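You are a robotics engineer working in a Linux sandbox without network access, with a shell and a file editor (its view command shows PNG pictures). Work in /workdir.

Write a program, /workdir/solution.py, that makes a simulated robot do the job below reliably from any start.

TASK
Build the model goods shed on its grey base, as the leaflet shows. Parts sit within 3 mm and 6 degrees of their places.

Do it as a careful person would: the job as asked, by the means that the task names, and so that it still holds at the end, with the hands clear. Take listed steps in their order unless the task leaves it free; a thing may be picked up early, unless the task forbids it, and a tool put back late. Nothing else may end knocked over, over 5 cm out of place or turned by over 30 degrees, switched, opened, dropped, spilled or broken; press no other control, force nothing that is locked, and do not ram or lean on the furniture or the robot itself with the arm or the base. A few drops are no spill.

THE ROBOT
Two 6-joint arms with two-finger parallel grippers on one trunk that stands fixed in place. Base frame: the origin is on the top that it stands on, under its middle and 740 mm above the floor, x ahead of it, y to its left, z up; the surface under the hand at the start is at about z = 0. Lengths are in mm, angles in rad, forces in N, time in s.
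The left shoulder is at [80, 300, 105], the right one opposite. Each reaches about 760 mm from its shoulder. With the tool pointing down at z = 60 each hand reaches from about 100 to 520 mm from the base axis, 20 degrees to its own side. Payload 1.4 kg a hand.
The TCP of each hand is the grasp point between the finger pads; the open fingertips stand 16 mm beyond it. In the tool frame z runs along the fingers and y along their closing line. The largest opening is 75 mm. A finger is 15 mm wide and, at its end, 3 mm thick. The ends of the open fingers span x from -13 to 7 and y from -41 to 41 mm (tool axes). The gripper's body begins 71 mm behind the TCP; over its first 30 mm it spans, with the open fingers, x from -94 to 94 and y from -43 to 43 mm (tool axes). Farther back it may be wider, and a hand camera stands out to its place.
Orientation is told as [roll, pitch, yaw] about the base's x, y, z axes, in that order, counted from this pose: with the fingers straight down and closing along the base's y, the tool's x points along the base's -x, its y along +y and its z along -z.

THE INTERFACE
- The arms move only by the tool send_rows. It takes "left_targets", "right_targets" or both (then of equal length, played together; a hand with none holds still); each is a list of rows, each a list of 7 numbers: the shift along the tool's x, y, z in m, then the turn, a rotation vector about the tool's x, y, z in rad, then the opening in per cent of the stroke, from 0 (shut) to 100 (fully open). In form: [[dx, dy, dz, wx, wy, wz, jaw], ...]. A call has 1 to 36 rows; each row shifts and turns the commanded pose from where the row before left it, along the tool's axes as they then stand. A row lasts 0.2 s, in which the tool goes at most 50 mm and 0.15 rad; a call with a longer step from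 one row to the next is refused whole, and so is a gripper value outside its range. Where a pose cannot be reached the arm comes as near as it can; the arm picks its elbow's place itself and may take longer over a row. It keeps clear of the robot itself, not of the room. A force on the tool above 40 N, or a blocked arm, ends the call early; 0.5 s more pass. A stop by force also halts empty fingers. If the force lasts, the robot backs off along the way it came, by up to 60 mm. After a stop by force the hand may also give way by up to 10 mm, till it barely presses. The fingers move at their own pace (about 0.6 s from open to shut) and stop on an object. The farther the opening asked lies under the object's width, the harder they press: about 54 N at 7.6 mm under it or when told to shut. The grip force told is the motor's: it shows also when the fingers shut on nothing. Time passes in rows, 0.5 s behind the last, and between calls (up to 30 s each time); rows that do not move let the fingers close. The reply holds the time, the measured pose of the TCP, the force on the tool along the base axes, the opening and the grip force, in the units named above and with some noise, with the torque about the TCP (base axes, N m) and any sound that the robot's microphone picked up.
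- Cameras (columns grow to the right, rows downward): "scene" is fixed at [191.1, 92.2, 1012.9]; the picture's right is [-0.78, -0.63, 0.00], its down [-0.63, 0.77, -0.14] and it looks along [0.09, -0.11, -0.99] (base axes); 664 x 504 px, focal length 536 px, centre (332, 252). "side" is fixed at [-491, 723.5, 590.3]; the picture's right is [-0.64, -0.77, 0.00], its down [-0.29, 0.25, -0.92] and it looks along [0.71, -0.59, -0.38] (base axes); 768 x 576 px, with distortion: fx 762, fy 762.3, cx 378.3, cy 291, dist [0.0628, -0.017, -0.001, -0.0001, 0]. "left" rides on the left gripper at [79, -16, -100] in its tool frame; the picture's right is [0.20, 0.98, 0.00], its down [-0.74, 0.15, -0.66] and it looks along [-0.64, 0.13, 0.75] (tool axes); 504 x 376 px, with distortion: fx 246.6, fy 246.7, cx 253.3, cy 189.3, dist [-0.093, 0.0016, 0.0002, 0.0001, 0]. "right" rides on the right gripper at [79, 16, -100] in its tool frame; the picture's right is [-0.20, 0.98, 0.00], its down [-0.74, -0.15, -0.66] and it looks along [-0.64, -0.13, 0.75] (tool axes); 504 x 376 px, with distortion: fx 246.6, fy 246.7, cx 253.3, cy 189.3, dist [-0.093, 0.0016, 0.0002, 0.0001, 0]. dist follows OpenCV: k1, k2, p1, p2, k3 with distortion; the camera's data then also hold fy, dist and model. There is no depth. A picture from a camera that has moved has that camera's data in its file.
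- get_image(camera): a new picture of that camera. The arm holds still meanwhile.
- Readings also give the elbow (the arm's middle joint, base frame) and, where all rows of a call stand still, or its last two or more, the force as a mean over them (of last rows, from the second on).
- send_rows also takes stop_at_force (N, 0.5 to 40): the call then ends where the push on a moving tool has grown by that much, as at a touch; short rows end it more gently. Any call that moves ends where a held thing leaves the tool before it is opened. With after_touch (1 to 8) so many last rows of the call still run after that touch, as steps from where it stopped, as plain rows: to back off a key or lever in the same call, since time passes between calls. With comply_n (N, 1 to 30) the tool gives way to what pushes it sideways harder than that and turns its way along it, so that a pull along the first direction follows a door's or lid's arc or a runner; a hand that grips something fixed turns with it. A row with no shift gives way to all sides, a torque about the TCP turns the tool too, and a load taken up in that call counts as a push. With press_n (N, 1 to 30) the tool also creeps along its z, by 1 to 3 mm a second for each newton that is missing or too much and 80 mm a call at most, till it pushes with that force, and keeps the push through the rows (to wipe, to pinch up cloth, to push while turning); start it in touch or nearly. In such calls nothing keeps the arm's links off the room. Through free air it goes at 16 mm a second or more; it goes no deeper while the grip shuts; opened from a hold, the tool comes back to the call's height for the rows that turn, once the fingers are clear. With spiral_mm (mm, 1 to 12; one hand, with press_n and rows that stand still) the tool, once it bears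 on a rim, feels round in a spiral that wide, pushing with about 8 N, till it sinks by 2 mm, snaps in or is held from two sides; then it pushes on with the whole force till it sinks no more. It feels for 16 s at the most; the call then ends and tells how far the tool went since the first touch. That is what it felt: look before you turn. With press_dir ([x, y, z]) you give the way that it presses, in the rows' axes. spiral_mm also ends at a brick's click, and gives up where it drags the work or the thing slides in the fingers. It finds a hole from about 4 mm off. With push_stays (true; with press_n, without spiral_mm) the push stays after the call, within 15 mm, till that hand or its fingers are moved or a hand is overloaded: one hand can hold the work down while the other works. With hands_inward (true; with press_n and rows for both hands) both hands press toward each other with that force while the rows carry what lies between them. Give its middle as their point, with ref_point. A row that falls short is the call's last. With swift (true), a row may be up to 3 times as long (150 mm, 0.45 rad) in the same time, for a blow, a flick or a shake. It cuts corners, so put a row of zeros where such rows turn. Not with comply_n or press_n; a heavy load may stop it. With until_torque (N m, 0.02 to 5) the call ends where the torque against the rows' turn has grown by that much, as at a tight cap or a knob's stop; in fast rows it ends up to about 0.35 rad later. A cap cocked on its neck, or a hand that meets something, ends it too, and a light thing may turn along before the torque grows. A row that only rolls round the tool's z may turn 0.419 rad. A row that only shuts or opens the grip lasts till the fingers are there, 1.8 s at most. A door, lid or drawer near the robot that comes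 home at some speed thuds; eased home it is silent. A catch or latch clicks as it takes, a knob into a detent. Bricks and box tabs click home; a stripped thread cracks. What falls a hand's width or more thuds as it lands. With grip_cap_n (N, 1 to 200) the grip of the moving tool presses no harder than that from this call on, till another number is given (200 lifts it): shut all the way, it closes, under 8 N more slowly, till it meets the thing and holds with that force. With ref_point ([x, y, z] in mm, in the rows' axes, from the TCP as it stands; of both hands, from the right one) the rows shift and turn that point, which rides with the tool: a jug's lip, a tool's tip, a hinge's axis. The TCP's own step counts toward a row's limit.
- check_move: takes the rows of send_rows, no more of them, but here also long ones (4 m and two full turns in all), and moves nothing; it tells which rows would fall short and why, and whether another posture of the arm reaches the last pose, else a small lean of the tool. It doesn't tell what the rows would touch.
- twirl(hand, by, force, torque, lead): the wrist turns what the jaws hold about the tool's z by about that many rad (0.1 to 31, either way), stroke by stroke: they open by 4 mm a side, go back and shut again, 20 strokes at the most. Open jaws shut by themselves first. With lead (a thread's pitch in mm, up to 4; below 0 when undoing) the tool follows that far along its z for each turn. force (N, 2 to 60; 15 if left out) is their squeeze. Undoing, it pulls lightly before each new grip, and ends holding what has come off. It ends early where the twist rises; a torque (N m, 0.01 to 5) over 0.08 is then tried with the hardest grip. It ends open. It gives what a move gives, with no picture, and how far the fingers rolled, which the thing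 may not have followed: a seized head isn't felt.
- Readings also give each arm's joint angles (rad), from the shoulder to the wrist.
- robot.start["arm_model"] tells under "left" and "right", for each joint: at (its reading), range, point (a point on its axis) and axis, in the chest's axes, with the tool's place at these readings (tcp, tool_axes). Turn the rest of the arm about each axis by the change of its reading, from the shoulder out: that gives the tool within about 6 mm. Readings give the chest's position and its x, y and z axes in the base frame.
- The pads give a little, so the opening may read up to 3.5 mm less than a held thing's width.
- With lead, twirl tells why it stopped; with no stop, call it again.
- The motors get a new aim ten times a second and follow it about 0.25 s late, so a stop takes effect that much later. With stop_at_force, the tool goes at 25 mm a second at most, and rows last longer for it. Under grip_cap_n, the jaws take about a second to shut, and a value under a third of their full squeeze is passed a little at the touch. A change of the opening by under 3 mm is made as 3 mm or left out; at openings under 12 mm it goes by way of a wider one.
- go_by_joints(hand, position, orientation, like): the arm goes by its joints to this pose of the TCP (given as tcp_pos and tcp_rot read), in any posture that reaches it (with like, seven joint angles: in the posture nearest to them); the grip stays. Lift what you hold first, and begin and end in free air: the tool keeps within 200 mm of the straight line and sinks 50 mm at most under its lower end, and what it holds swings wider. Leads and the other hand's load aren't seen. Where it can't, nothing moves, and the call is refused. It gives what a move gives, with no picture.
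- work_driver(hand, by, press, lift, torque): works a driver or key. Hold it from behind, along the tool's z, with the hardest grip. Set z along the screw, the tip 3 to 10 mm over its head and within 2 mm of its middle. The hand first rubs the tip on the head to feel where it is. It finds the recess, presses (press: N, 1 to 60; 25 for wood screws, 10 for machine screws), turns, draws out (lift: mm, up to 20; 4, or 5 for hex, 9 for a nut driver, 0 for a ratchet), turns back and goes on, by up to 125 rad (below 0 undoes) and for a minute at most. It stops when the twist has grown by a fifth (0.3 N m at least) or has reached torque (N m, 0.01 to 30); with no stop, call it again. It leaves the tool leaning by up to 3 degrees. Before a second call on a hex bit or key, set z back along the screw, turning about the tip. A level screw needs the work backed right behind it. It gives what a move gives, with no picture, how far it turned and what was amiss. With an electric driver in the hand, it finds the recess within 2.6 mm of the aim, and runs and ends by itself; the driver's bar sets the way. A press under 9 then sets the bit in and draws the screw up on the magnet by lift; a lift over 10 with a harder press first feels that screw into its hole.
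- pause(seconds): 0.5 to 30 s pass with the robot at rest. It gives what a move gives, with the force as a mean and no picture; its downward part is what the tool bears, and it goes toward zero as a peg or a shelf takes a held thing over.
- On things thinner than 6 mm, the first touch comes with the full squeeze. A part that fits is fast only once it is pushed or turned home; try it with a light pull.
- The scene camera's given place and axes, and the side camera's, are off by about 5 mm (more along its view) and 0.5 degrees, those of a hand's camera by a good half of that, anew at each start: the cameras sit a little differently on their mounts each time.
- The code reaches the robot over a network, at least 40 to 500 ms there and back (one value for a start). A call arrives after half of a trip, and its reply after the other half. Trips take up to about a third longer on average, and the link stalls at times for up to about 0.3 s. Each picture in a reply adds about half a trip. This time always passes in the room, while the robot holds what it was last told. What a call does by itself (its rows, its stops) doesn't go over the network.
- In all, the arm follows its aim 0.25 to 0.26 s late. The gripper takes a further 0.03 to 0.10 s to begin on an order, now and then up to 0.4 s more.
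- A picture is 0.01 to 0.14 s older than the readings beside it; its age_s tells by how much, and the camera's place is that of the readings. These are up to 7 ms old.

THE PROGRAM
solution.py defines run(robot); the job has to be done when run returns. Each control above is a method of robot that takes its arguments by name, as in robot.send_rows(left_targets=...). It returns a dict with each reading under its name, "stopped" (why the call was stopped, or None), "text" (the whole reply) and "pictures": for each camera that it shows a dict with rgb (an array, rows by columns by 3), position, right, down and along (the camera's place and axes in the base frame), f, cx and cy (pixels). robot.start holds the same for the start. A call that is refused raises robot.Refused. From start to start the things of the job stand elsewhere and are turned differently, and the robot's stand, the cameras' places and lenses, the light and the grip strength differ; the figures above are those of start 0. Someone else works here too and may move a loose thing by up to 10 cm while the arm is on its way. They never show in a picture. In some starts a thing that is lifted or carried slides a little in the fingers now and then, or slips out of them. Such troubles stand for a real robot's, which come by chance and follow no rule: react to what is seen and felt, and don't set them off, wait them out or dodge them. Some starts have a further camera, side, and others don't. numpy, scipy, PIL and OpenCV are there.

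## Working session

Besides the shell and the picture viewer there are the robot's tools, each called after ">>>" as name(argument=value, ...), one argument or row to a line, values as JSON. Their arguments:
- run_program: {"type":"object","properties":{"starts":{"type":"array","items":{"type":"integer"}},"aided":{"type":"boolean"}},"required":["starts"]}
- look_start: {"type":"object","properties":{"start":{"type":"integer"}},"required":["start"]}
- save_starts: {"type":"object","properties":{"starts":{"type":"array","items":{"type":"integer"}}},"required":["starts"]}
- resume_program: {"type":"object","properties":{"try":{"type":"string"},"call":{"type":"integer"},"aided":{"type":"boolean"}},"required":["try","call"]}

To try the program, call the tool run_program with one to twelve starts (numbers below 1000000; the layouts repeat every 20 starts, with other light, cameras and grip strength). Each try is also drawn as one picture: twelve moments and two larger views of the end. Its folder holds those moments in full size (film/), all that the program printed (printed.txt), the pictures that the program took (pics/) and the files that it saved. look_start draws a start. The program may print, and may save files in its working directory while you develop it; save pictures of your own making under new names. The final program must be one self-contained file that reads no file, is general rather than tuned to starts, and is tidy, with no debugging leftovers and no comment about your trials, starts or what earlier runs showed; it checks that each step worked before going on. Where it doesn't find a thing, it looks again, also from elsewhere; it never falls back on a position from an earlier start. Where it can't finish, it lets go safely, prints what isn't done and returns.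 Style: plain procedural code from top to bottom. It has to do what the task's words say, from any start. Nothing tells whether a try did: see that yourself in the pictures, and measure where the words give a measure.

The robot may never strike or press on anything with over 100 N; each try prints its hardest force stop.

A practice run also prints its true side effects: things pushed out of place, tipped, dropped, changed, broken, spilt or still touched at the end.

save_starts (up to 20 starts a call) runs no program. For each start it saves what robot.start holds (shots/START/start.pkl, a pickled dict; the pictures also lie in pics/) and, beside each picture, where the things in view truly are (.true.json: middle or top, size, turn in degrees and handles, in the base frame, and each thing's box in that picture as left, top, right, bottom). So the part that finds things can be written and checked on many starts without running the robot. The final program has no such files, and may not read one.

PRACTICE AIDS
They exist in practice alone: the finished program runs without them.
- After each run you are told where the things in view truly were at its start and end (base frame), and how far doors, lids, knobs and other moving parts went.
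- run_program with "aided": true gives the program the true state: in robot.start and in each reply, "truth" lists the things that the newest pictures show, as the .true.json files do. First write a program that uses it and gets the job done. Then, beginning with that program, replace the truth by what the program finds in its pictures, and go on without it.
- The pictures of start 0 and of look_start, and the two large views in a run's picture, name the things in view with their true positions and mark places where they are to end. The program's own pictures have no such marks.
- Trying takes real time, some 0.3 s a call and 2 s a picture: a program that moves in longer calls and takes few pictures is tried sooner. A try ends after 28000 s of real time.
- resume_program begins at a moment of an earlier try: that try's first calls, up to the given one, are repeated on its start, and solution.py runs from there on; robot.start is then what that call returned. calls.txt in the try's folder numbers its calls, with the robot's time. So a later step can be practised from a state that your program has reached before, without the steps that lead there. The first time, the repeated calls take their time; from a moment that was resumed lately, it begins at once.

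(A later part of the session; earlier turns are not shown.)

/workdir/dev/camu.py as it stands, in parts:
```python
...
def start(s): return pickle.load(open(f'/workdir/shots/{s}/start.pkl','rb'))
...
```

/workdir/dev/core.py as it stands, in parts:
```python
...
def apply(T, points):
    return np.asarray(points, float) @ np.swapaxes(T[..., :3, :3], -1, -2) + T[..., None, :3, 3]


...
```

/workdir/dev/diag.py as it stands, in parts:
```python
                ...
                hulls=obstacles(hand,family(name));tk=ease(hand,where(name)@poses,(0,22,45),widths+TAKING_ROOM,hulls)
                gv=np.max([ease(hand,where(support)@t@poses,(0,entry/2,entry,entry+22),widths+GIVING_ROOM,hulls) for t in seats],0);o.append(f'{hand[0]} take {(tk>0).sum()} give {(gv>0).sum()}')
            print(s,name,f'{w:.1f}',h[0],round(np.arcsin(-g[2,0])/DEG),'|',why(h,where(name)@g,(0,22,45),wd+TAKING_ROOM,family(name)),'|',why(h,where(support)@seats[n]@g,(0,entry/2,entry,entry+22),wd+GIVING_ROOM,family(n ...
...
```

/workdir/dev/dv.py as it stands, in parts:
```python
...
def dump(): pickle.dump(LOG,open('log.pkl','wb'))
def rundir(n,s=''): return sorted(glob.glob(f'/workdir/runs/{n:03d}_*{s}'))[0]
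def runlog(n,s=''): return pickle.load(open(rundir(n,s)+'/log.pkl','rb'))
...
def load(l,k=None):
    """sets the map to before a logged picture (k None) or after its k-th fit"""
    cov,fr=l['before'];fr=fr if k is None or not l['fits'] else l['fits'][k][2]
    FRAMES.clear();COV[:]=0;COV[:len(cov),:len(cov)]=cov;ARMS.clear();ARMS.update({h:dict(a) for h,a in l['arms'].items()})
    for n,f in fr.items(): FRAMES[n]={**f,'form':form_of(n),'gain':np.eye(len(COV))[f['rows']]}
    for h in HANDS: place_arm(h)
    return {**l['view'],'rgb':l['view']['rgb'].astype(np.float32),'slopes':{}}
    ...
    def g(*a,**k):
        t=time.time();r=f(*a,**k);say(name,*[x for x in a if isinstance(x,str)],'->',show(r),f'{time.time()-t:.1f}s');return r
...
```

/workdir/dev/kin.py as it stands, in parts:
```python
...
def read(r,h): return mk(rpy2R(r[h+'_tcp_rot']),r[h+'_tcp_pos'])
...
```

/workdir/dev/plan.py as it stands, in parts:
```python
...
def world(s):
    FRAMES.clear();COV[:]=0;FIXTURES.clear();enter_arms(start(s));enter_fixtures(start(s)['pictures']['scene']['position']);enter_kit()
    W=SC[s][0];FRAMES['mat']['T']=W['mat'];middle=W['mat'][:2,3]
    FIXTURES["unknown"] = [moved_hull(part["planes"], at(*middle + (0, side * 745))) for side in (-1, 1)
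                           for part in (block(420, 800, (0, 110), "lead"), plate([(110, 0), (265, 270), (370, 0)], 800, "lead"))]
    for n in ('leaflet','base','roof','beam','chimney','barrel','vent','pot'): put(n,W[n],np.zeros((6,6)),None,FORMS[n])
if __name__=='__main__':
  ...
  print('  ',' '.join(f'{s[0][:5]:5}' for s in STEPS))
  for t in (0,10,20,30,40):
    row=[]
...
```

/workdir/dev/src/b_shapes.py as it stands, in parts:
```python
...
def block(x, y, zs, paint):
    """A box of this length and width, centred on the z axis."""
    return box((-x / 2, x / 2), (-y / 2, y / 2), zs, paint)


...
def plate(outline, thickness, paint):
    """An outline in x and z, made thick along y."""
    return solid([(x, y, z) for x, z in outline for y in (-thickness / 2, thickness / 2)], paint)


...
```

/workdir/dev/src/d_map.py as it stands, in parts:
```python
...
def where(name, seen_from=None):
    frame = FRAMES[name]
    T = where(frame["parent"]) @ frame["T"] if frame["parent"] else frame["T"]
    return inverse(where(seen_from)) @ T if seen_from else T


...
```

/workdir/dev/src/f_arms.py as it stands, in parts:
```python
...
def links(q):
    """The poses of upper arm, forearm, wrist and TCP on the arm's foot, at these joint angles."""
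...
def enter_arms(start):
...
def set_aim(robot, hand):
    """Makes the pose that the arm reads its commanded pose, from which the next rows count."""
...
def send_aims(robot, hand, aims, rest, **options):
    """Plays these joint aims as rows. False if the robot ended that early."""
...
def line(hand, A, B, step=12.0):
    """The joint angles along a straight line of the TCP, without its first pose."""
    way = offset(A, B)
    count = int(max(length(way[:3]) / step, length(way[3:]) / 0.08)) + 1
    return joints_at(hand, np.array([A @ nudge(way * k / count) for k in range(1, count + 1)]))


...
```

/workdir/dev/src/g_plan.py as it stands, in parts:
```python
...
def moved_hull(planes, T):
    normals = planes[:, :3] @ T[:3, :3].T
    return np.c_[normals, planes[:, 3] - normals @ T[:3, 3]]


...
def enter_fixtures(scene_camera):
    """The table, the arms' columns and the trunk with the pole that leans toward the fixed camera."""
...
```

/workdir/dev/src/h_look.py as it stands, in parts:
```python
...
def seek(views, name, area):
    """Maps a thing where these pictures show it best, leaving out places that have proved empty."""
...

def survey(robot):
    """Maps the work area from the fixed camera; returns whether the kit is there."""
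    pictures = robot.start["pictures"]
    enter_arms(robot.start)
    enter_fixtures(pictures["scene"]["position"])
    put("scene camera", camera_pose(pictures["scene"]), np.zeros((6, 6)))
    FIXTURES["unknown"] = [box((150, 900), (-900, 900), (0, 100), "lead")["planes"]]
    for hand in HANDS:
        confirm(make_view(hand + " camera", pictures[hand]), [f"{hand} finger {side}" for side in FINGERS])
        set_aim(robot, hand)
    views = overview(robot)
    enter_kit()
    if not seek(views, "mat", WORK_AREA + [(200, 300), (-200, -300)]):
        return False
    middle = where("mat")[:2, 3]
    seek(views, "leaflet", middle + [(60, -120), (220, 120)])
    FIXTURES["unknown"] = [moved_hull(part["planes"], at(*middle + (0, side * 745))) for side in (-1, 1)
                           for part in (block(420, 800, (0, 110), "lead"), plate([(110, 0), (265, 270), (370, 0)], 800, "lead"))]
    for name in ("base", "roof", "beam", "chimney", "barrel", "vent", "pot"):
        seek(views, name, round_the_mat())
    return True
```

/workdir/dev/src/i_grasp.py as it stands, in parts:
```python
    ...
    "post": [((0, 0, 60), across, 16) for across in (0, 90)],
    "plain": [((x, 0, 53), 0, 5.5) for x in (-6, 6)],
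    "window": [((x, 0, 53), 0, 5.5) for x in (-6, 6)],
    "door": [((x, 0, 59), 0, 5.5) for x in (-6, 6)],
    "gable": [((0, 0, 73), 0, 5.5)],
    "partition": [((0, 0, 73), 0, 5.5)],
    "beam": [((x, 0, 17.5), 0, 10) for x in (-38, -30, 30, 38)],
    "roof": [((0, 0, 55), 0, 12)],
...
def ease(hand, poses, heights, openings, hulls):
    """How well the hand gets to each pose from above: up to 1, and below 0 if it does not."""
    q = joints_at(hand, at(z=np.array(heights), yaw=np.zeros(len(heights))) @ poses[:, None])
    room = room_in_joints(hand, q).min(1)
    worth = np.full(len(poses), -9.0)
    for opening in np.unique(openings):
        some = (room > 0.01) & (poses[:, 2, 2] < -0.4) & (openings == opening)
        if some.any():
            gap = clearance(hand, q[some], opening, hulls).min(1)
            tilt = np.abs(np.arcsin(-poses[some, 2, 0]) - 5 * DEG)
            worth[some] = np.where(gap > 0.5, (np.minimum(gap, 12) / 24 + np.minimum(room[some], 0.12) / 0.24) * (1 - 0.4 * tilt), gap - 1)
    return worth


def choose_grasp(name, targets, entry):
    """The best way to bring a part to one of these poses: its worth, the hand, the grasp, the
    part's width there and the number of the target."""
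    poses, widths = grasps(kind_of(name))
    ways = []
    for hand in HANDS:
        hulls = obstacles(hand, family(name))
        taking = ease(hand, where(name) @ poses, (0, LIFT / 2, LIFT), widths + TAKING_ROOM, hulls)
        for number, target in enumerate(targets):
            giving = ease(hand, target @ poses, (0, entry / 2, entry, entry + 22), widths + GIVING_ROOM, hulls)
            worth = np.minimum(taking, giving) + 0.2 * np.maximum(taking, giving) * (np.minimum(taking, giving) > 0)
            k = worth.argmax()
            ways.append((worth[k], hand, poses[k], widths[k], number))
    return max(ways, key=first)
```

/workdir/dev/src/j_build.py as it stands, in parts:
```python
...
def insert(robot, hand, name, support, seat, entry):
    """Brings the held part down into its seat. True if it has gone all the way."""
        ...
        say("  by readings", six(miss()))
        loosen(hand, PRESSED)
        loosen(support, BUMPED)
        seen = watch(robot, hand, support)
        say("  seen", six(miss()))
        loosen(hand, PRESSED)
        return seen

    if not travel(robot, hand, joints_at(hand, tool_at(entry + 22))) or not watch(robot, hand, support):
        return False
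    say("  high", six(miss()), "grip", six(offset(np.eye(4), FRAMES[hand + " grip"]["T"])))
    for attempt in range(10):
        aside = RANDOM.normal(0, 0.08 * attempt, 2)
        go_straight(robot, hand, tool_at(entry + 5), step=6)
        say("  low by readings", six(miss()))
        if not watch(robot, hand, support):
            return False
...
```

View /workdir/v/a.png

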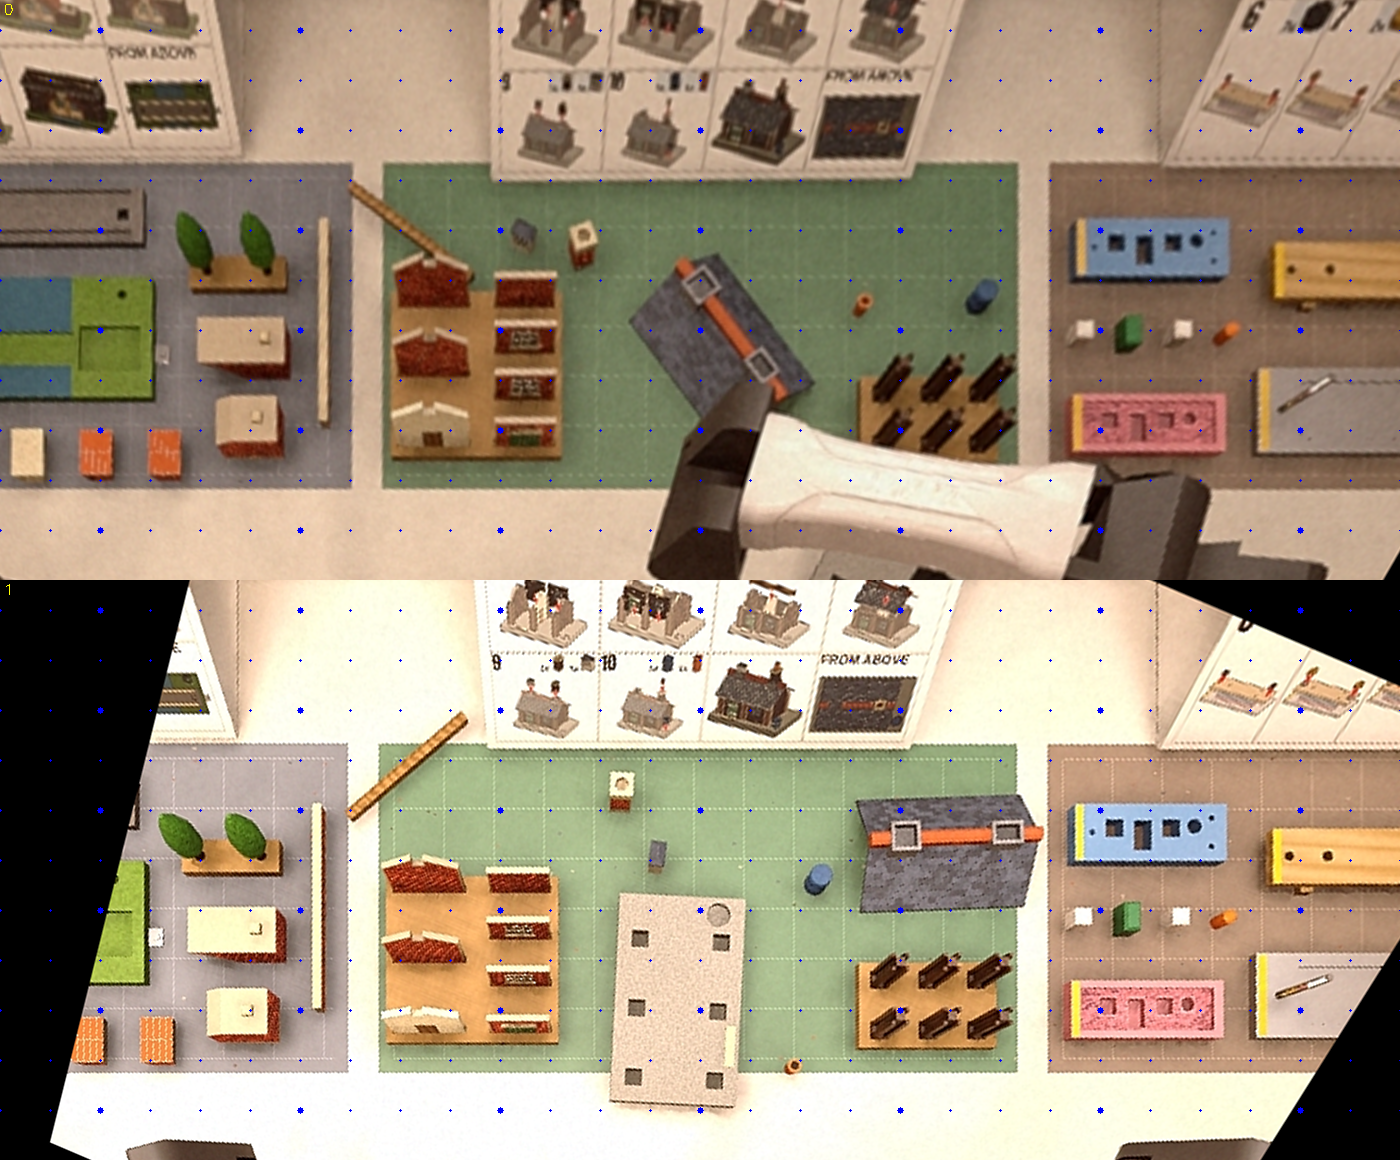

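```bash
cd /workdir/dev; python - <<'E'
p='src/h_look.py';s=open(p).read()
a=s.index('    FIXTURES["unknown"] = [moved_hull');b=s.index('    for name in ("base", "roof"')
s=s[:a]+'    FIXTURES["unknown"] = beside_the_mat()\n'+s[b:]
s=s.replace('''def survey(robot):''','''def beside_the_mat():
    """Hulls for other people's work on either side of the mat: low things, tall things and leaflets."""
    parts = [(360, block(340, 800, (0, 35), "lead")), (405, block(340, 800, (0, 110), "lead")),
             (450, plate([(155, 0), (310, 270), (410, 0)], 800, "lead"))]
    return [moved_hull(part["planes"], where("mat") @ at(y=side * (gap + 400))) for gap, part in parts for side in (-1, 1)]


def survey(robot):''')
s=s.replace('''    middle = where("mat")[:2, 3]
    seek(views, "leaflet", middle + [(60, -120), (220, 120)])''','''    seek(views, "leaflet", where("mat")[:2, 3] + [(60, -150), (220, 150)])''')
open(p,'w').write(s)
p='plan.py';s=open(p).read()
a=s.index('    FIXTURES["unknown"]');b=s.index("    for n in ('leaflet'")
s=s[:a]+'    FIXTURES["unknown"]=beside_the_mat()\n'+s[b:]
s=s[:s.index('  for t in (0,10')]
open(p,'w').write(s)
p='src/i_grasp.py';s=open(p).read()
s=s.replace('''[((x, 0, 53), 0, 5.5) for x in (-6, 6)],
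    "window": [((x, 0, 53), 0, 5.5) for x in (-6, 6)],
    "door": [((x, 0, 59), 0, 5.5) for x in (-6, 6)],
    "gable": [((0, 0, 73), 0, 5.5)],
    "partition": [((0, 0, 73), 0, 5.5)],
    "beam": [((x, 0, 17.5), 0, 10) for x in (-38, -30, 30, 38)],''','''[((x, 0, z), 0, 5.5) for x in (-7, 0, 7) for z in (44, 54)],
    "window": [((x, 0, z), 0, 5.5) for x in (-7, 0, 7) for z in (44, 54)],
    "door": [((x, 0, 59), 0, 5.5) for x in (-7, 0, 7)],
    "gable": [((x, 0, z), 0, 5.5) for x in (-8, 0, 8) for z in (42, 54, 66)],
    "partition": [((x, 0, z), 0, 5.5) for x in (-8, 0, 8) for z in (42, 54, 66)],
    "beam": [((x, 0, 17.5), 0, 10) for x in (-42, -34, -26, 26, 34, 42)],''')
s=s.replace('(0, entry / 2, entry, entry + 22)','(0, entry / 2, entry + 10)')
open(p,'w').write(s)
p='diag.py';s=open(p).read()
s=s.replace('(0,entry/2,entry,entry+22)','(0,entry/2,entry+10)')
open(p,'w').write(s)
p='src/i_grasp.py';s=open(p).read()
s=s.replace('worth = np.full(len(poses), -9.0)','worth = np.full(len(poses), -99.0)')
open(p,'w').write(s)
E
python plan.py; python diag.py
```

```text
 0 r 10  r 10  r 10  r 10  r 20  r 10  r 40  r 40  l 20  l 30  r 20  r 40  l 30  l 20  r-20  l 60* r 20  l-20  l 30 
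 1 r 10  r 10  r 10  r 10  r 10  r 10  l 10  l 10  l 20  l 20  l 20  l 20  l 20  l 10  r 10  l 30  r 10  r-10. r 20 
 2 r 10  r 10  r  0  r 10  r 10  r  0  l 20  r 40  l 20  r 30  r 20  r 20  r 20  l-20  r 10  l 30  l 30  l  0  r 30 
 3 r 10  r 10  r 10  r 10  r 10  r 10  l 10  l 10  l 20  l 20  l 20  l 20  l 20  l 10  r 10  r 20  l 10  r 50  r 20 
 4 r  0  r 10  r 10  r 10  r 10  r 10  l 20  l 10  l 20  l 30  r 20  l 20  l 20  l 10  r 10  r 20  r 30  r-20  r 20 
 5 r 10  r 10  r 10  r 10  r 10  r 10  l 20  l 20  l 10  l 40. r 20  r 20  l 20  l 30  r 10  r 10  r 20  r  0* r 30 
 6 r 10  r 10  r 10  r 10  r 10  r 10  l 10  l 10  r 50  l 20  l 30  l 40  r 30  l 50* r 20  r 20  r 50  r 50  r 20 
 7 r 10  r 10  r 10  r 10  r 10  r 10  l 10  l 10  l 30  l 20  l 20  l 20  l 20  l  0  r 10  l 20  l 20  r-10  r 20 
 8 r 10  r 10  r 10  r 10  r 10  r  0  r 40  l 10  l-30  l 20  l 20  l 20  l 20  l 10  r 10  l 30  l-20* r-10  r 20 
 9 r 10  r 10  r 10  r 10  r 10  r 10  l 20  l 10  r 50  l 20  l 20  r 20  l 30  l 10  r 10  l 40  r 20  r 50  r 20 
10 r  0  r  0  r 10  r 10  r 10  r 10  l 20  l 10  r 40  l 20  r 20  l 20  l 20  l 10  l  0* r 10  r 10  r-10  r 20 
11 r 10  r 10  r 10  r 10  r 10  r 10  r 40  r 40  l 10  l 20  r 20  l 20  l 20  l 10  r 10  l 20  r 10  r-10  l 20 
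12 r 10  r 10  r 10  r 10  r  0  r 10  r 10  r 10  r 10  r 20  r 20  r 20  r 20  r 10  r 10  r 10  r 10  r-10  r 20 
13 r 10  r 10  r 10  r 10  r 10  r 10  l 10  l 10  l 20  l 20  l 20  l 20  l 20  l  0  r 10  l 20  l-40  l  0  r 20 
14 r  0  r 10  r 10  r 10  r 10  r 10  l 20  l 10  l 20  l 30  r 20  l 20  r 20  l 10  r 10  r 20  l 20  r-10  r 20 
15 r 10  r 30  r 10  r 20  r 10  r 10  l 20  l 10  l 30  l 30  r 30  l 20  l 20  l 10  r 20  r 20  l 20  r-10  l 30 
16 r  0  r 10  r 10  r 10  r 10  l 20  l 10  l 10  l 20  l 20  l 20  l 20  l 20  l 10  l 50* l 20  r 20  r  0* l 30 
17 r 10  r 10  r 10  r 10  r 10  r 10  l 20  l 10  l 30  l 20  r 20  r 20  l 20  l 10  r 20  r 10  r 20  r 50  r 20 
18 r 10  r 10  r 10  r 10  r 10  r 10  r 40  r 40  l 20  l 20  r 20  r 20  l 20  r  0  r 10  r 20  r 10  l-20  l 30 
19 r 10  r 10  r 10  r 10  r 10  r 10  l 20  l 10  l 30  l 20  r 20  l 20  l 20  l 10  r 10  r 20  r 20  r-10  l 30 
   post  post  post  post  post  post  parti gable gable plain windo door  windo beam  roof  chimn vent  barre pot  
0 chimney -2.0 l 60 | mat -1.0 | roof 14.7 | l take 0 give 32 r take 0 give 36
5 barrel -19.0 r 0 | unknown -18.0 | roof -17.3 | l take 0 give 36 r take 0 give 36
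6 beam -11.5 l 50 | leaflet -10.5 | gable 1 11.8 | l take 0 give 54 r take 0 give 90
8 vent -19.9 l -20 | unknown -18.9 | roof 3.4 | l take 0 give 34 r take 0 give 18
10 roof -99.0 l 0 | joint2@0 -1.00 | joint4@0 -1.45 | l take 0 give 5 r take 8 give 7
16 roof -1.5 l 50 | post 5 -0.5 | beam 8.0 | l take 0 give 9 r take 11 give 6
16 barrel -3.0 r 0 | trunk -1.7 | roof -2.0 | l take 21 give 0 r take 48 give 0
```

```bash
cd /workdir/dev; sed -i 's/tool_at(entry + 22)/tool_at(entry + 10)/' src/j_build.py
```

```text
(no output)
```

>>> run_program(
  starts=[107],
)

```text
start 107: the program ran to its end; ended at 313 s after 103 calls; force stops 0; side effects: none; picture: runs/013_start107/film.png
truly, at the start (base frame, mm): goods shed base middle [259.0, 3.0, 10.0], turned -76.0 degrees; grooved timber post middle [260.0, -177.0, 41.0], turned -90.0 degrees; grooved timber post middle [260.0, -225.0, 41.0], turned -90.0 degrees; grooved timber post middle [260.0, -273.0, 41.0], turned -90.0 degrees; grooved timber post middle [310.0, -177.0, 41.0], turned -90.0 degrees; grooved timber post middle [310.0, -225.0, 41.0], turned -90.0 degrees; grooved timber post middle [310.0, -273.0, 41.0], turned -90.0 degrees; door panel middle [261.0, 177.0, 35.0], turned -90.0 degrees; window panel middle [307.0, 177.0, 35.0], turned -90.0 degrees; window panel middle [353.0, 177.0, 35.0], turned -90.0 degrees; plain brick panel middle [399.0, 177.0, 35.0], turned -90.0 degrees; plastered partition middle [261.0, 267.0, 50.0], turned -90.0 degrees; brick gable middle [330.0, 267.0, 50.0], turned -90.0 degrees; brick gable middle [400.0, 267.0, 50.0], turned -90.0 degrees; ridge beam middle [476.0, 180.0, 8.0], turned 97.0 degrees; slate roof middle [423.0,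 -244.0, 26.0], turned -90.0 degrees
truly, at the end (base frame, mm): goods shed base middle [259.0, 3.0, 10.0], turned -76.0 degrees; grooved timber post middle [218.0, 3.0, 42.0], turned -76.0 degrees; grooved timber post middle [279.0, 88.0, 42.0], turned 14.0 degrees; grooved timber post middle [201.0, 69.0, 42.0], turned 14.0 degrees; grooved timber post middle [310.0, -177.0, 41.0], turned -90.0 degrees; grooved timber post middle [310.0, -225.0, 41.0], turned -90.0 degrees; grooved timber post middle [310.0, -273.0, 41.0], turned -90.0 degrees; door panel middle [261.0, 177.0, 35.0], turned -90.0 degrees; window panel middle [307.0, 177.0, 35.0], turned -90.0 degrees; window panel middle [353.0, 177.0, 35.0], turned -90.0 degrees; plain brick panel middle [399.0, 177.0, 35.0], turned -90.0 degrees; plastered partition middle [261.0, 267.0, 50.0], turned -90.0 degrees; brick gable middle [330.0, 267.0, 50.0], turned -90.0 degrees; brick gable middle [400.0, 267.0, 50.0], turned -90.0 degrees; ridge beam middle [476.0, 180.0, 8.0], turned 97.0 degrees; slate roof middle [423.0, -244.0, 26.0], turned -90.0 degrees
```

```bash
cd /workdir/runs; sed -n '/rack off/,$p' 013_start107/say.txt | grep -v "route\|viewpoint\|  fit\|pass_thr" | cut -c1-200; grep "  fit" 013_start107/say.txt | tail -8 | cut -c1-330
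```

```text
[129] rack off [ 9.6 -3.8] -0.0 wall [ 44.5 450.1] mat [ 98.  224.9] leaflet [142. -80.]
[129]   base True [-0.7  0.1] -0.3 0.2
[129]   roof True [-0.6 -0.1] -0.7 0.1
[129]   beam True [-0.4  0.1] -0.4 -180.0
[129]   chimney True [219. 149.  -0.] -38 barrel True [ 206. -164.   -0.] -1 vent True [555. 242.  -0.] -75 pot True [ 409. -137.   -0.] -0
[130] CHECKPOINT 0 clock 167.5
[130] STEP post 1 right 1.16 tilt 10 [ 0.  0. 60.]
[134]   take miss 45.0 [-0.49  0.19  2.73  0.13  0.16 -0.36] [2.57 2.6  2.36 0.44 0.48 0.7 ]
[135]   take miss 45.0 [-0.98 -1.98  3.07  0.3  -0.34  0.04] [0.43 0.63 0.69 0.22 0.21 0.48]
[135]   take miss 45.0 [-0.98 -1.98  3.07  0.3  -0.34  0.04] [0.43 0.63 0.69 0.22 0.21 0.48]
[135]   take miss 0 [ 6.57 -2.19 47.43  0.3  -0.34  0.04] [0.43 0.63 0.69 0.22 0.21 0.48]
[137]   take miss 0 [ 0.67 -0.38 -1.08  0.05 -0.3  -0.56] [0.36 0.57 0.66 0.22 0.2  0.44]
[137]   close at [ 0.67 -0.38 -1.08  0.05 -0.3  -0.56]
[140]   opening 15.2 16
[142] take right post 1 -> True 12.9s
[148]   high [-0.07  1.72 16.57  0.21  1.21  0.44] grip [ 2.05  0.03  0.3  -0.14  0.21  0.06]
[150]   low by readings [-0.19 -0.19 13.75  0.44  0.5  -0.06]
[151]   low [-0.21 -1.23 12.97  0.27  0.57 -0.16] [0.27 1.25 0.85 1.07 0.24 0.45] grip [ 1.94  0.03  0.46 -0.12  0.04  0.08]
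[154]   by readings [-0.42 -0.15 11.32  0.07  0.17  0.48]
[156]   seen [-0.83 -1.33 12.12 -0.2   0.12  0.38]
[160]   low by readings [ 0.07 -0.26 18.79 -0.1   0.07  0.29]
[161]   low [-0.26 -2.14 18.51 -0.52  0.1   0.24] [0.26 1.31 0.92 1.17 0.23 0.45] grip [ 1.51 -0.01  0.75 -0.15 -0.63  0.11]
[164]   by readings [0.19 0.12 6.66 0.18 0.01 0.  ]
[166]   seen [0.27 0.5  6.83 0.33 0.1  0.16]
[168]   by readings [ 0.19  0.08 -1.39  0.1   0.09  0.09]
[169]   seen [ 0.39  1.11  1.16  1.43 -0.    0.05]
[169] TAPS post 1 2
[169] insert right post 1 base -> True 26.9s
[175] spot post 1 -> 0.7628865979381443 0.1s
[175]   seated? post 1 [ 0.48  1.19  1.43  1.05 -0.15 -0.24] [0.25 0.55 0.78 0.46 0.25 0.68]
[175] build_step post 1 base -> True 45.0s
[175] CHECKPOINT 1 clock 225.9
[175] STEP post 2 right 1.16 tilt 10 [ 0.  0. 60.]
[178]   take miss 45.0 [-0.29  3.02  0.49  0.1  -0.08  0.09] [1.48 1.42 1.42 0.32 0.34 0.52]
[179]   take miss 45.0 [-0.94  2.62  0.37  0.18 -0.36  0.2 ] [0.32 0.49 0.55 0.18 0.17 0.38]
[179]   take miss 45.0 [-0.94  2.62  0.37  0.18 -0.36  0.2 ] [0.32 0.49 0.55 0.18 0.17 0.38]
[179]   take miss 0 [ 6.57  2.56 44.74  0.18 -0.36  0.2 ] [0.32 0.49 0.55 0.18 0.17 0.38]
[181]   take miss 0 [-0.07 -0.45 -0.34 -0.21 -0.31 -0.32] [0.27 0.45 0.53 0.18 0.16 0.37]
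[181]   close at [-0.07 -0.45 -0.34 -0.21 -0.31 -0.32]
[184]   opening 15.2 16
[187] take right post 2 -> True 11.6s
[193]   high [-1.06 -2.43 24.6  -0.43 -0.03 -0.05] grip [ 1.33 -0.01  0.73 -0.14 -0.54  0.04]
[195]   low by readings [ 0.2  -1.74 19.84 -0.2  -0.06 -0.22]
[197]   low [-0.32 -3.   19.77 -0.65  0.05 -0.24] [0.23 1.03 0.92 0.94 0.23 0.44] grip [ 1.   -0.01  1.05 -0.08 -1.    0.05]
[200]   by readings [-0.26  0.57  4.64  0.24 -0.03  0.04]
[202]   seen [-0.03  0.64  3.47  0.36  0.1   0.06]
[204]   by readings [-0.    0.36 -0.35  0.07  0.01 -0.01]
[205]   seen [-0.09  0.09 -0.38 -0.15 -0.01  0.07]
[205] TAPS post 2 1
[205] insert right post 2 base -> True 18.5s
[211] spot post 2 -> 0.8736842105263158 0.1s
[211]   seated? post 2 [ 0.05  1.09 -0.14  1.59 -0.25  0.37] [0.25 0.41 0.82 0.37 0.24 0.67]
[211] build_step post 2 base -> True 35.9s
[212] CHECKPOINT 2 clock 270.6
[212] STEP post 3 right 1.16 tilt 10 [ 0.  0. 60.]
[214]   take miss 45.0 [-3.17 -0.18 -0.26 -0.04  0.26 -0.18] [1.37 1.38 1.3  0.32 0.32 0.54]
[215]   take miss 45.0 [-2.79 -0.6  -0.35 -0.12  0.28 -0.12] [0.48 0.29 0.52 0.16 0.18 0.37]
[215]   take miss 45.0 [-2.79 -0.6  -0.35 -0.12  0.28 -0.12] [0.48 0.29 0.52 0.16 0.18 0.37]
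[215]   take miss 0 [ 5.19 -0.52 43.94 -0.12  0.28 -0.12] [0.48 0.29 0.52 0.16 0.18 0.37]
[217]   take miss 0 [ 0.62  1.58  0.58  0.07  0.22 -0.28] [0.44 0.24 0.5  0.16 0.18 0.36]
[219]   close at [ 0.3   1.38 -0.07  0.02  0.   -0.4 ]
[223]   opening 15.2 16
[226] take right post 3 -> True 14.1s
[231]   high [ 5.03  4.38 19.32  0.3  -1.67  0.21] grip [ 1.11  0.08  0.76 -0.26 -1.77 -0.01]
[234]   low by readings [-0.41  0.45 17.87 -0.24 -0.05  0.09]
[235]   low [-1.36  0.58 17.55 -0.26  0.26  0.09] [1.22 0.23 0.82 0.22 0.98 0.43] grip [ 1.73  0.1   1.17 -0.26 -1.39 -0.03]
[239]   by readings [-0.08  0.04  7.07  0.21  0.22  0.18]
[241]   seen [0.22 0.1  8.89 0.15 1.08 0.22]
[244]   by readings [-0.27  0.47  2.11  0.37  0.43 -0.12]
[246]   seen [-1.22 -0.06  1.93  0.56  1.77 -0.17]
[246] TAPS post 3 1
[246] insert right post 3 base -> True 19.7s
[252] spot post 3 -> 0.8020833333333334 0.1s
[252]   seated? post 3 [-1.35  0.16  1.99  0.08  0.84 -0.51] [0.51 0.3  0.78 0.27 0.43 0.65]
[252] build_step post 3 base -> False 40.1s
[235]   fit 30 {'post rack': (140, 0.84), 'wall rack': (112, 0.97), 'post 1': (113, 0.81), 'post 2': (62, 0.82), 'post 5': (47, 0.79), 'post 6': (65, 0.83), 'door': (59, 0.83), 'window 1': (66, 0.73), 'window 2': (37, 0.76), 'plain': (15, 0.73), 'gable 1': (11, 1.0), 'gable 2': (29, 0.69), 'base': (389, 0.73), 'roof': (126, 0.86
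[240]   fit 31 {'post 3': (89, 0.49)} 0.1s
[241]   fit 31 {'post rack': (118, 0.92), 'wall rack': (93, 0.97), 'post 1': (115, 0.8), 'post 2': (69, 0.8), 'post 5': (43, 0.81), 'post 6': (75, 0.77), 'door': (67, 0.78), 'window 1': (62, 0.81), 'window 2': (23, 0.65), 'plain': (4, 1.0), 'gable 1': (6, 1.0), 'gable 2': (32, 0.75), 'base': (414, 0.75), 'roof': (109, 0.96), 'ch
[245]   fit 32 {'post 3': (81, 0.53)} 0.1s
[246]   fit 32 {'post rack': (118, 0.92), 'wall rack': (79, 0.96), 'post 1': (117, 0.79), 'post 2': (70, 0.84), 'post 5': (34, 0.97), 'post 6': (75, 0.76), 'door': (60, 0.75), 'window 1': (66, 0.77), 'window 2': (18, 0.5), 'gable 1': (8, 1.0), 'gable 2': (30, 0.83), 'base': (405, 0.76), 'roof': (106, 0.9), 'chimney': (103, 0.99)
[252]   fit 33 {'post rack': (170, 0.87), 'wall rack': (149, 0.97), 'post 1': (103, 0.85), 'post 2': (69, 0.88), 'post 4': (12, 0.83), 'post 5': (72, 0.67), 'post 6': (72, 0.81), 'door': (65, 0.77), 'window 1': (62, 0.77), 'window 2': (56, 0.77), 'plain': (7, 0.57), 'partition': (3, 1.0), 'gable 1': (21, 0.9), 'gable 2': (40, 0.
[252]   fit 33 {'post 3': (96, 0.8)} 0.1s
[252]   fit 33 {'post 3': (96, 0.8)} 0.1s
```

```bash
cd /workdir/dev; cat > t4.py <<'E'
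from dv import *
def grav(q):
    # rough gravity torque per joint (N m)
    def U(q):
        up,fo,wr,tc=links(q);return (1.2*apply(up,[(0,0,132)])[0,2]+0.9*apply(fo,[(-20,0,126)])[0,2]+0.35*apply(wr,[(30,0,30)])[0,2]+1.0*apply(tc,[(-35,0,-120)])[0,2])*9.81e-3
    return np.array([(U(q+1e-4*e)-U(q))/1e-4 for e in np.eye(6)])
for n,s in((9,''),(13,'')):
    L=runlog(n,s)
    for h in HANDS:
        R=[(l['arms'][h],) for l in L if l['hand']==h]
        if len(R)<12: continue
        d=np.array([a['aim']-a['read'] for a, in R])*1000;sd=np.array([a['side'] for a, in R]);g=np.array([grav(a['read']) for a, in R])
        print(n,h,len(R))
        for j in range(6):
            X=np.c_[np.ones(len(R)),g[:,j],sd[:,j],sd[:,j]*np.abs(g[:,j])];c=np.linalg.lstsq(X,d[:,j],rcond=1e-4)[0];X0=X[:,[0,2]];c0=np.linalg.lstsq(X0,d[:,j],rcond=None)[0]
            print('  j',j+1,c.round(1),'rms',(d[:,j]-X@c).std().round(1),'plain',c0.round(1),(d[:,j]-X0@c0).std().round(1),'g',g[:,j].min().round(1),g[:,j].max().round(1))
L=runlog(13)
for i in range(10,34):
    a=L[i]['arms']['right'];print(i,((a['aim']-a['read'])*1000).round().astype(int),a['side'].astype(int),((a['side']*a['band']+a['bias'])*1000).round().astype(int),a['read'].round(3).tolist())
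E
python t4.py
```

```text
9 left 31
  j 1 [1.2 0.  6.7 0. ] rms 4.9 plain [1.2 6.7] 4.9 g 0.0 0.0
  j 2 [-4.7 -1.1 11.4  0.1] rms 4.6 plain [ 1.3 13.3] 5.1 g -8.9 0.2
  j 3 [ 25.9   5.6 -23.9   6.6] rms 6.4 plain [1.4 5.2] 6.5 g -5.2 -4.2
  j 4 [ -3.1 -11.5   7.7  11.3] rms 6.4 plain [-1.6  9.4] 7.3 g -0.7 0.2
  j 5 [-0.9 10.4 12.5 -7.4] rms 2.5 plain [-0.8 12.4] 2.6 g -0.2 0.2
  j 6 [ -0.8 757.4   9.6 276.9] rms 4.4 plain [-0.7 10.3] 5.9 g -0.0 0.0
9 right 29
  j 1 [-1.8  0.   5.5  0. ] rms 3.4 plain [-1.8  5.5] 3.4 g 0.0 0.0
  j 2 [-4.9 -0.1  8.8  1.2] rms 4.4 plain [-2.6 17.2] 5.0 g -10.4 -3.8
  j 3 [ 64.1  14.7 -95.9  23.6] rms 6.3 plain [-1.7 12.4] 7.6 g -5.2 -4.3
  j 4 [ -0.8 -10.5   5.   16.7] rms 5.6 plain [0.  8.8] 6.7 g -0.8 0.1
  j 5 [ 1.  29.4  9.5 -0.3] rms 2.1 plain [ 1.3 10.1] 3.4 g -0.2 0.2
  j 6 [    2.6  -735.6    12.  -2811.6] rms 3.6 plain [ 3.3 10.1] 3.9 g -0.0 0.0
13 right 27
  j 1 [-1.4  0.   5.8  0. ] rms 4.1 plain [-1.4  5.8] 4.1 g 0.0 0.0
  j 2 [2.8 1.  7.  1.1] rms 6.4 plain [-3.6 13.8] 7.1 g -9.6 -2.7
  j 3 [-243.5  -54.4   80.5  -14.3] rms 8.1 plain [ 5.1 15.2] 8.8 g -4.7 -4.4
  j 4 [-0.4 17.6  7.7 29.5] rms 7.2 plain [-3.4 12.4] 7.4 g -0.2 0.1
  j 5 [  -5.   167.2   17.4 -292.5] rms 2.8 plain [-1.9 11. ] 4.1 g -0.1 0.0
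  j 6 [    0.6   709.7     9.9 -1021.3] rms 4.0 plain [0.3 8.1] 4.5 g -0.0 0.0
10 [-16 -12  17   5 -12   3] [-1 -1  1  1 -1 -1] [ -9 -15  14  11  -9  -8] [0.059, -0.245, 2.069, 1.351, -0.161, -1.654]
11 [ -5  15  13  -9 -15   2] [-1  1  1 -1 -1 -1] [ -7  16  14 -12  -9  -8] [0.047, -0.224, 2.249, 1.154, -0.162, -1.653]
12 [ -2  11 -16 -10  10  11] [ 1  1 -1 -1  1  1] [  3  15 -16 -11  10   9] [1.163, 0.508, 1.318, 1.232, -0.122, -0.923]
13 [ -6 -32  17 -10  10  10] [-1 -1  1 -1  1  1] [ -7 -19  15 -11  10   9] [1.15, 0.504, 1.337, 1.21, -0.112, -0.923]
14 [  3  11  45 -40  10   1] [ 1  1  1 -1  1  1] [  3  14  15 -11  10   9] [1.153, 0.493, 1.36, 1.19, -0.109, -0.913]
15 [  2  13  18 -12  10 -12] [ 1  1  1 -1  1 -1] [  2  14  15 -11  10  -9] [1.155, 0.494, 1.332, 1.219, -0.109, -0.917]
16 [  3  12  27 -21   8 -11] [ 1  1  1 -1  1 -1] [  2  14  15 -11  10  -9] [1.153, 0.5, 1.368, 1.183, -0.099, -0.92]
17 [  3  11  26 -21 -10 -12] [ 1  1  1 -1 -1 -1] [  2  14  15 -11  -9  -9] [1.154, 0.501, 1.399, 1.148, -0.102, -0.921]
18 [-5 10 -5  3 -2  8] [-1  1 -1  1  0  1] [ -7  14 -15  12   0   9] [1.148, 0.501, 1.215, 1.336, -0.1, -0.916]
19 [-13  -9   9   6 -13  -7] [-1 -1  1  1 -1 -1] [ -8 -16  14  11 -10 -10] [0.286, -0.215, 2.055, 1.375, -0.151, -1.883]
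20 [ -2   8  16 -10 -15 -10] [-1  1  1 -1 -1 -1] [ -6  12  15 -10 -10 -10] [0.278, -0.173, 2.206, 1.189, -0.15, -1.884]
21 [  6   7  -1 -16   7   5] [ 1  1 -1 -1  1  1] [  3  10 -13 -13   9   8] [1.015, 0.745, 0.908, 1.373, -0.093, -0.78]
22 [  5   4  25 -17  11  -7] [ 1  1  1 -1  1 -1] [  3   8  18 -13   9  -9] [1.016, 0.749, 0.92, 1.361, -0.09, -0.786]
23 [  5 -20  21 -16   7   7] [ 1 -1  1 -1  1  1] [  3 -18  18 -13   9   8] [1.017, 0.747, 0.986, 1.308, -0.079, -0.782]
24 [  5 -19  30 -26 -11 -10] [ 1 -1  1 -1 -1 -1] [  3 -18  18 -13 -10  -9] [1.017, 0.739, 1.014, 1.284, -0.082, -0.783]
25 [ -3  26 -24  13  -1   6] [-1  1 -1  1  0  1] [ -5   8 -12  10   0   8] [1.01, 0.762, 0.776, 1.491, -0.082, -0.78]
26 [-15  -7   8 -12  15  19] [-1 -1  1 -1  1  1] [ -8 -15  16 -13  11  11] [0.507, -0.127, 1.989, 1.147, -0.07, -0.525]
27 [ -4  15  12 -12  12  10] [-1  1  1 -1  1  1] [ -7  11  15 -13  11  11] [0.494, -0.097, 2.138, 0.966, -0.066, -0.516]
28 [  7  13 -14 -13  10  -8] [ 1  1 -1 -1  1 -1] [  4  11 -13 -13  11  -8] [0.499, -0.093, 2.136, 0.967, -0.064, -0.519]
29 [  5  -8  -3  -2 -12 -10] [ 1  1 -1 -1 -1 -1] [  5   8 -11 -10 -11  -9] [1.041, 0.298, 1.61, 1.119, -0.097, -0.805]
30 [-10   4  -1  11  15  12] [-1  1 -1  1  1  1] [ -8   7 -11  11  12  11] [1.031, 0.305, 1.608, 1.142, -0.082, -0.801]
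31 [ -4   8  22 -16   9   5] [-1  1  1 -1  1  1] [ -8   7  16 -10  12  11] [1.024, 0.306, 1.651, 1.091, -0.076, -0.793]
32 [ 10  10  32 -29 -21 -12] [ 1  1  1 -1 -1 -1] [  4   7  16 -10 -10  -9] [1.032, 0.297, 1.689, 1.051, -0.083, -0.803]
33 [ -3 -25 -16   8  -2   8] [-1 -1 -1  1  0  1] [ -8 -16 -11  11   1  11] [1.019, 0.289, 1.536, 1.229, -0.081, -0.796]
```

```bash
cd /workdir; cp solution.py dev/main_dev.py; cat > solution.py <<'E'
import sys; sys.path.insert(0,'/workdir/dev')
from dv import *
def run(robot):
    enter_arms(robot.start);enter_fixtures(robot.start['pictures']['scene']['position']);h='right';arm=ARMS[h];set_aim(robot,h);D=[]
    def go(tag,aim,rest=1):
        send_aims(robot,h,[] if aim is None else [aim],rest);D.append((tag,arm['aim'].copy(),arm['read'].copy()))
    go('up',arm['aim']-(0,.3,0,0,0,0),3)
    q0=np.array([0.9,0.2,1.35,1.25,-0.1,-0.8]);go('big',q0,3)
    for k in range(3): go('wait',None,5)
    for s,n in((1,14),(-1,28),(1,28)):
        for k in range(n): go('step',arm['aim']+s*0.002)
    rng=np.random.default_rng(0)
    for k in range(14):
        q=q0+rng.normal(size=6)*(0.3,0.08,0.08,0.08,0.1,0.3);go('big',q,3);go('wait',None,5)
        s=np.sign(rng.normal(size=6));go('pre',q+s*0.04,2);go('on',q+s*0.045,2);go('on',q+s*0.047,2)
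        amps=0.03*0.8**np.arange(12)*(-1)**np.arange(12);send_aims(robot,h,[q+a for a in amps]+[q],2);D.append(('dither',arm['aim'].copy(),arm['read'].copy()))
    pickle.dump(D,open('d.pkl','wb'))
E
```

```text
(no output)
```

>>> run_program(
  starts=[127],
)

```text
start 127: the program ran to its end; ended at 276 s after 160 calls; force stops 0; side effects: none; picture: runs/014_start127/film.png
truly, at the start (base frame, mm): goods shed base middle [259.0, 3.0, 10.0], turned -76.0 degrees; grooved timber post middle [260.0, -177.0, 41.0], turned -90.0 degrees; grooved timber post middle [260.0, -225.0, 41.0], turned -90.0 degrees; grooved timber post middle [260.0, -273.0, 41.0], turned -90.0 degrees; grooved timber post middle [310.0, -177.0, 41.0], turned -90.0 degrees; grooved timber post middle [310.0, -225.0, 41.0], turned -90.0 degrees; grooved timber post middle [310.0, -273.0, 41.0], turned -90.0 degrees; door panel middle [261.0, 177.0, 35.0], turned -90.0 degrees; window panel middle [307.0, 177.0, 35.0], turned -90.0 degrees; window panel middle [353.0, 177.0, 35.0], turned -90.0 degrees; plain brick panel middle [399.0, 177.0, 35.0], turned -90.0 degrees; plastered partition middle [261.0, 267.0, 50.0], turned -90.0 degrees; brick gable middle [330.0, 267.0, 50.0], turned -90.0 degrees; brick gable middle [400.0, 267.0, 50.0], turned -90.0 degrees; ridge beam middle [476.0, 180.0, 8.0], turned 97.0 degrees; slate roof middle [423.0, -244.0, 26.0], turned -90.0 degrees
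truly, at the end (base frame, mm): goods shed base middle [259.0, 3.0, 10.0], turned -76.0 degrees; grooved timber post middle [260.0, -177.0, 41.0], turned -90.0 degrees; grooved timber post middle [260.0, -225.0, 41.0], turned -90.0 degrees; grooved timber post middle [260.0, -273.0, 41.0], turned -90.0 degrees; grooved timber post middle [310.0, -177.0, 41.0], turned -90.0 degrees; grooved timber post middle [310.0, -225.0, 41.0], turned -90.0 degrees; grooved timber post middle [310.0, -273.0, 41.0], turned -90.0 degrees; door panel middle [261.0, 177.0, 35.0], turned -90.0 degrees; window panel middle [307.0, 177.0, 35.0], turned -90.0 degrees; window panel middle [353.0, 177.0, 35.0], turned -90.0 degrees; plain brick panel middle [399.0, 177.0, 35.0], turned -90.0 degrees; plastered partition middle [261.0, 267.0, 50.0], turned -90.0 degrees; brick gable middle [330.0, 267.0, 50.0], turned -90.0 degrees; brick gable middle [400.0, 267.0, 50.0], turned -90.0 degrees; ridge beam middle [476.0, 180.0, 8.0], turned 97.0 degrees; slate roof middle [423.0, -244.0, 26.0], turned -90.0 degrees
```

```bash
cd /workdir/dev; cat > t4.py <<'E'
from dv import *
D=pickle.load(open(rundir(14)+'/d.pkl','rb'));tag=np.array([d[0] for d in D]);A=np.array([d[1] for d in D])*1000;R=np.array([d[2] for d in D])*1000
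im=np.full((700,1500,3),255,np.uint8);s=np.flatnonzero(tag=='step');s=np.r_[s[0]-4:s[-1]+1]
for j in range(6):
    ox,oy=250+500*(j%3),175+350*(j//3);c=A[s[0],j]
    cv2.line(im,(ox-160,oy+160),(ox+160,oy-160),(200,200,200));cv2.putText(im,f'j{j+1}',(ox-200,oy-130),0,0.6,(0,0,0))
    for g in range(-30,31,10): cv2.line(im,(ox-160,oy+g*5),(ox+160,oy+g*5),(230,230,230))
    P=np.c_[ox+(A[s,j]-c)*5,oy-(R[s,j]-c)*5].astype(int);cv2.polylines(im,[P],False,(255,0,0))
    for p in P: cv2.circle(im,tuple(p.tolist()),2,(0,0,255),-1)
cv2.imwrite('/workdir/v/a.png',im)
k=s[-1]+1
for i in range(k,len(D),6):
    print(*[f"{tag[i+m][:3]}{(A-R)[i+m].round().astype(int)}".replace('  ',' ') for m in (0,2,4,5)],'creep',(R[i+1]-R[i]).round().astype(int))
E
python t4.py
```

```text
big[ 4 -16 23 -11 -9 18] pre[ 5 14 -18 -16 -15 13] on[ 11 19 -20 -11 -19  6] dit[ 1 -9 1 -1 0 -3] creep [ 0 -1  1 -1  1  2]
big[ -8 -25 -13 -16  9 -7] pre[ 0 14 -19 18 -8 14] on[ 5 19 -24 16 -13 10] dit[ 2 -2 -5 -6 2 0] creep [ 0 -1  0 -1  1  1]
big[-4 17 6 -9 -9 16] pre[ -6 -20 -16  8 12 14] on[-10 -13 -16  9 13 12] dit[ 2 10 -12  3 -2 -1] creep [ 1  1 -2  2 -2 -1]
big[ -8 -13  8  7 -14 13] pre[ 4 26  6 -11  9 13] on[ 5 18 5 -8 12 9] dit[ 2 6 -9 -1 -5 -3] creep [ 0 -2  2  0  0  0]
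big[ 4 19 -22 -11  8 -13] pre[-9 26 1 20 -7 -8] on[ -6 20  7 14 -14 -10] dit[ -1 -8 -15  6  5  5] creep [ 0  1 -2  1  0  0]
big[ -4 -18 15  7 11 -8] pre[ 7 19 3 -7 14 11] on[ 9 19 6 -6 10 13] dit[ 2  7 -17 10 -2 -3] creep [ 0 -1  3  0 -1 -1]
big[ 9 23 -19 -4 -15  6] pre[ 9 12 11 -10 -14 -16] on[ 12 18  7 -7 -17 -13] dit[ 1  1 -13  4  1 -1] creep [ 1  1 -2  2 -2 -1]
big[ 2 30 -38 17  9  5] pre[ -3 23 -26 -13 11  9] on[ -4 25 -32 -7 14  5] dit[ 0 -2 -5 2 -2 -2] creep [-1  0  0  0  2  3]
big[ -5 -9 -30 -10 17 -3] pre[-10 -14  9 -14 -10 12] on[ -6 -18  5 -11 -14  6] dit[ -5  5 -18  7  8  4] creep [ 0 -1  0 -2  0 -1]
big[ -1 24  0 17 -10 -13] pre[ 3 -8 -8 21 11 16] on[ 8 -11 -4 20  9 11] dit[ 3 6 -6 2 -5 -4] creep [ 0  0  1 -1  0  0]
big[ 13 14 17 -11 -17 -16] pre[ 0 19 -22 -12 -13  1] on[ 1 25 -30 -7 -19  6] dit[-3 -9 0 -4 1 4] creep [ 0  0  2 -1  0  0]
big[-8 19 -7 17 13 16] pre[-3 17 6 16 14 12] on[-3 22 6 15 10 8] dit[ 5 -5 -9 -1 -1 -4] creep [-1  1 -2  2  1  0]
big[ 1 -5 -34 -8 -10 -9] pre[ 3 23 -39 -3 -19 -19] on[ -4 25 -40 -2 -19 -12] dit[ 1 -1 -15  9 -1  2] creep [ 0 -1  1 -1  2  1]
big[ -3 17  1 -8  9 -11] pre[ -4 -21  4 -9 11 -11] on[-10 -16 -1 -7 14 -10] dit[ 1 12 -15  9 -3 -2] creep [0 1 0 0 1 0]
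```

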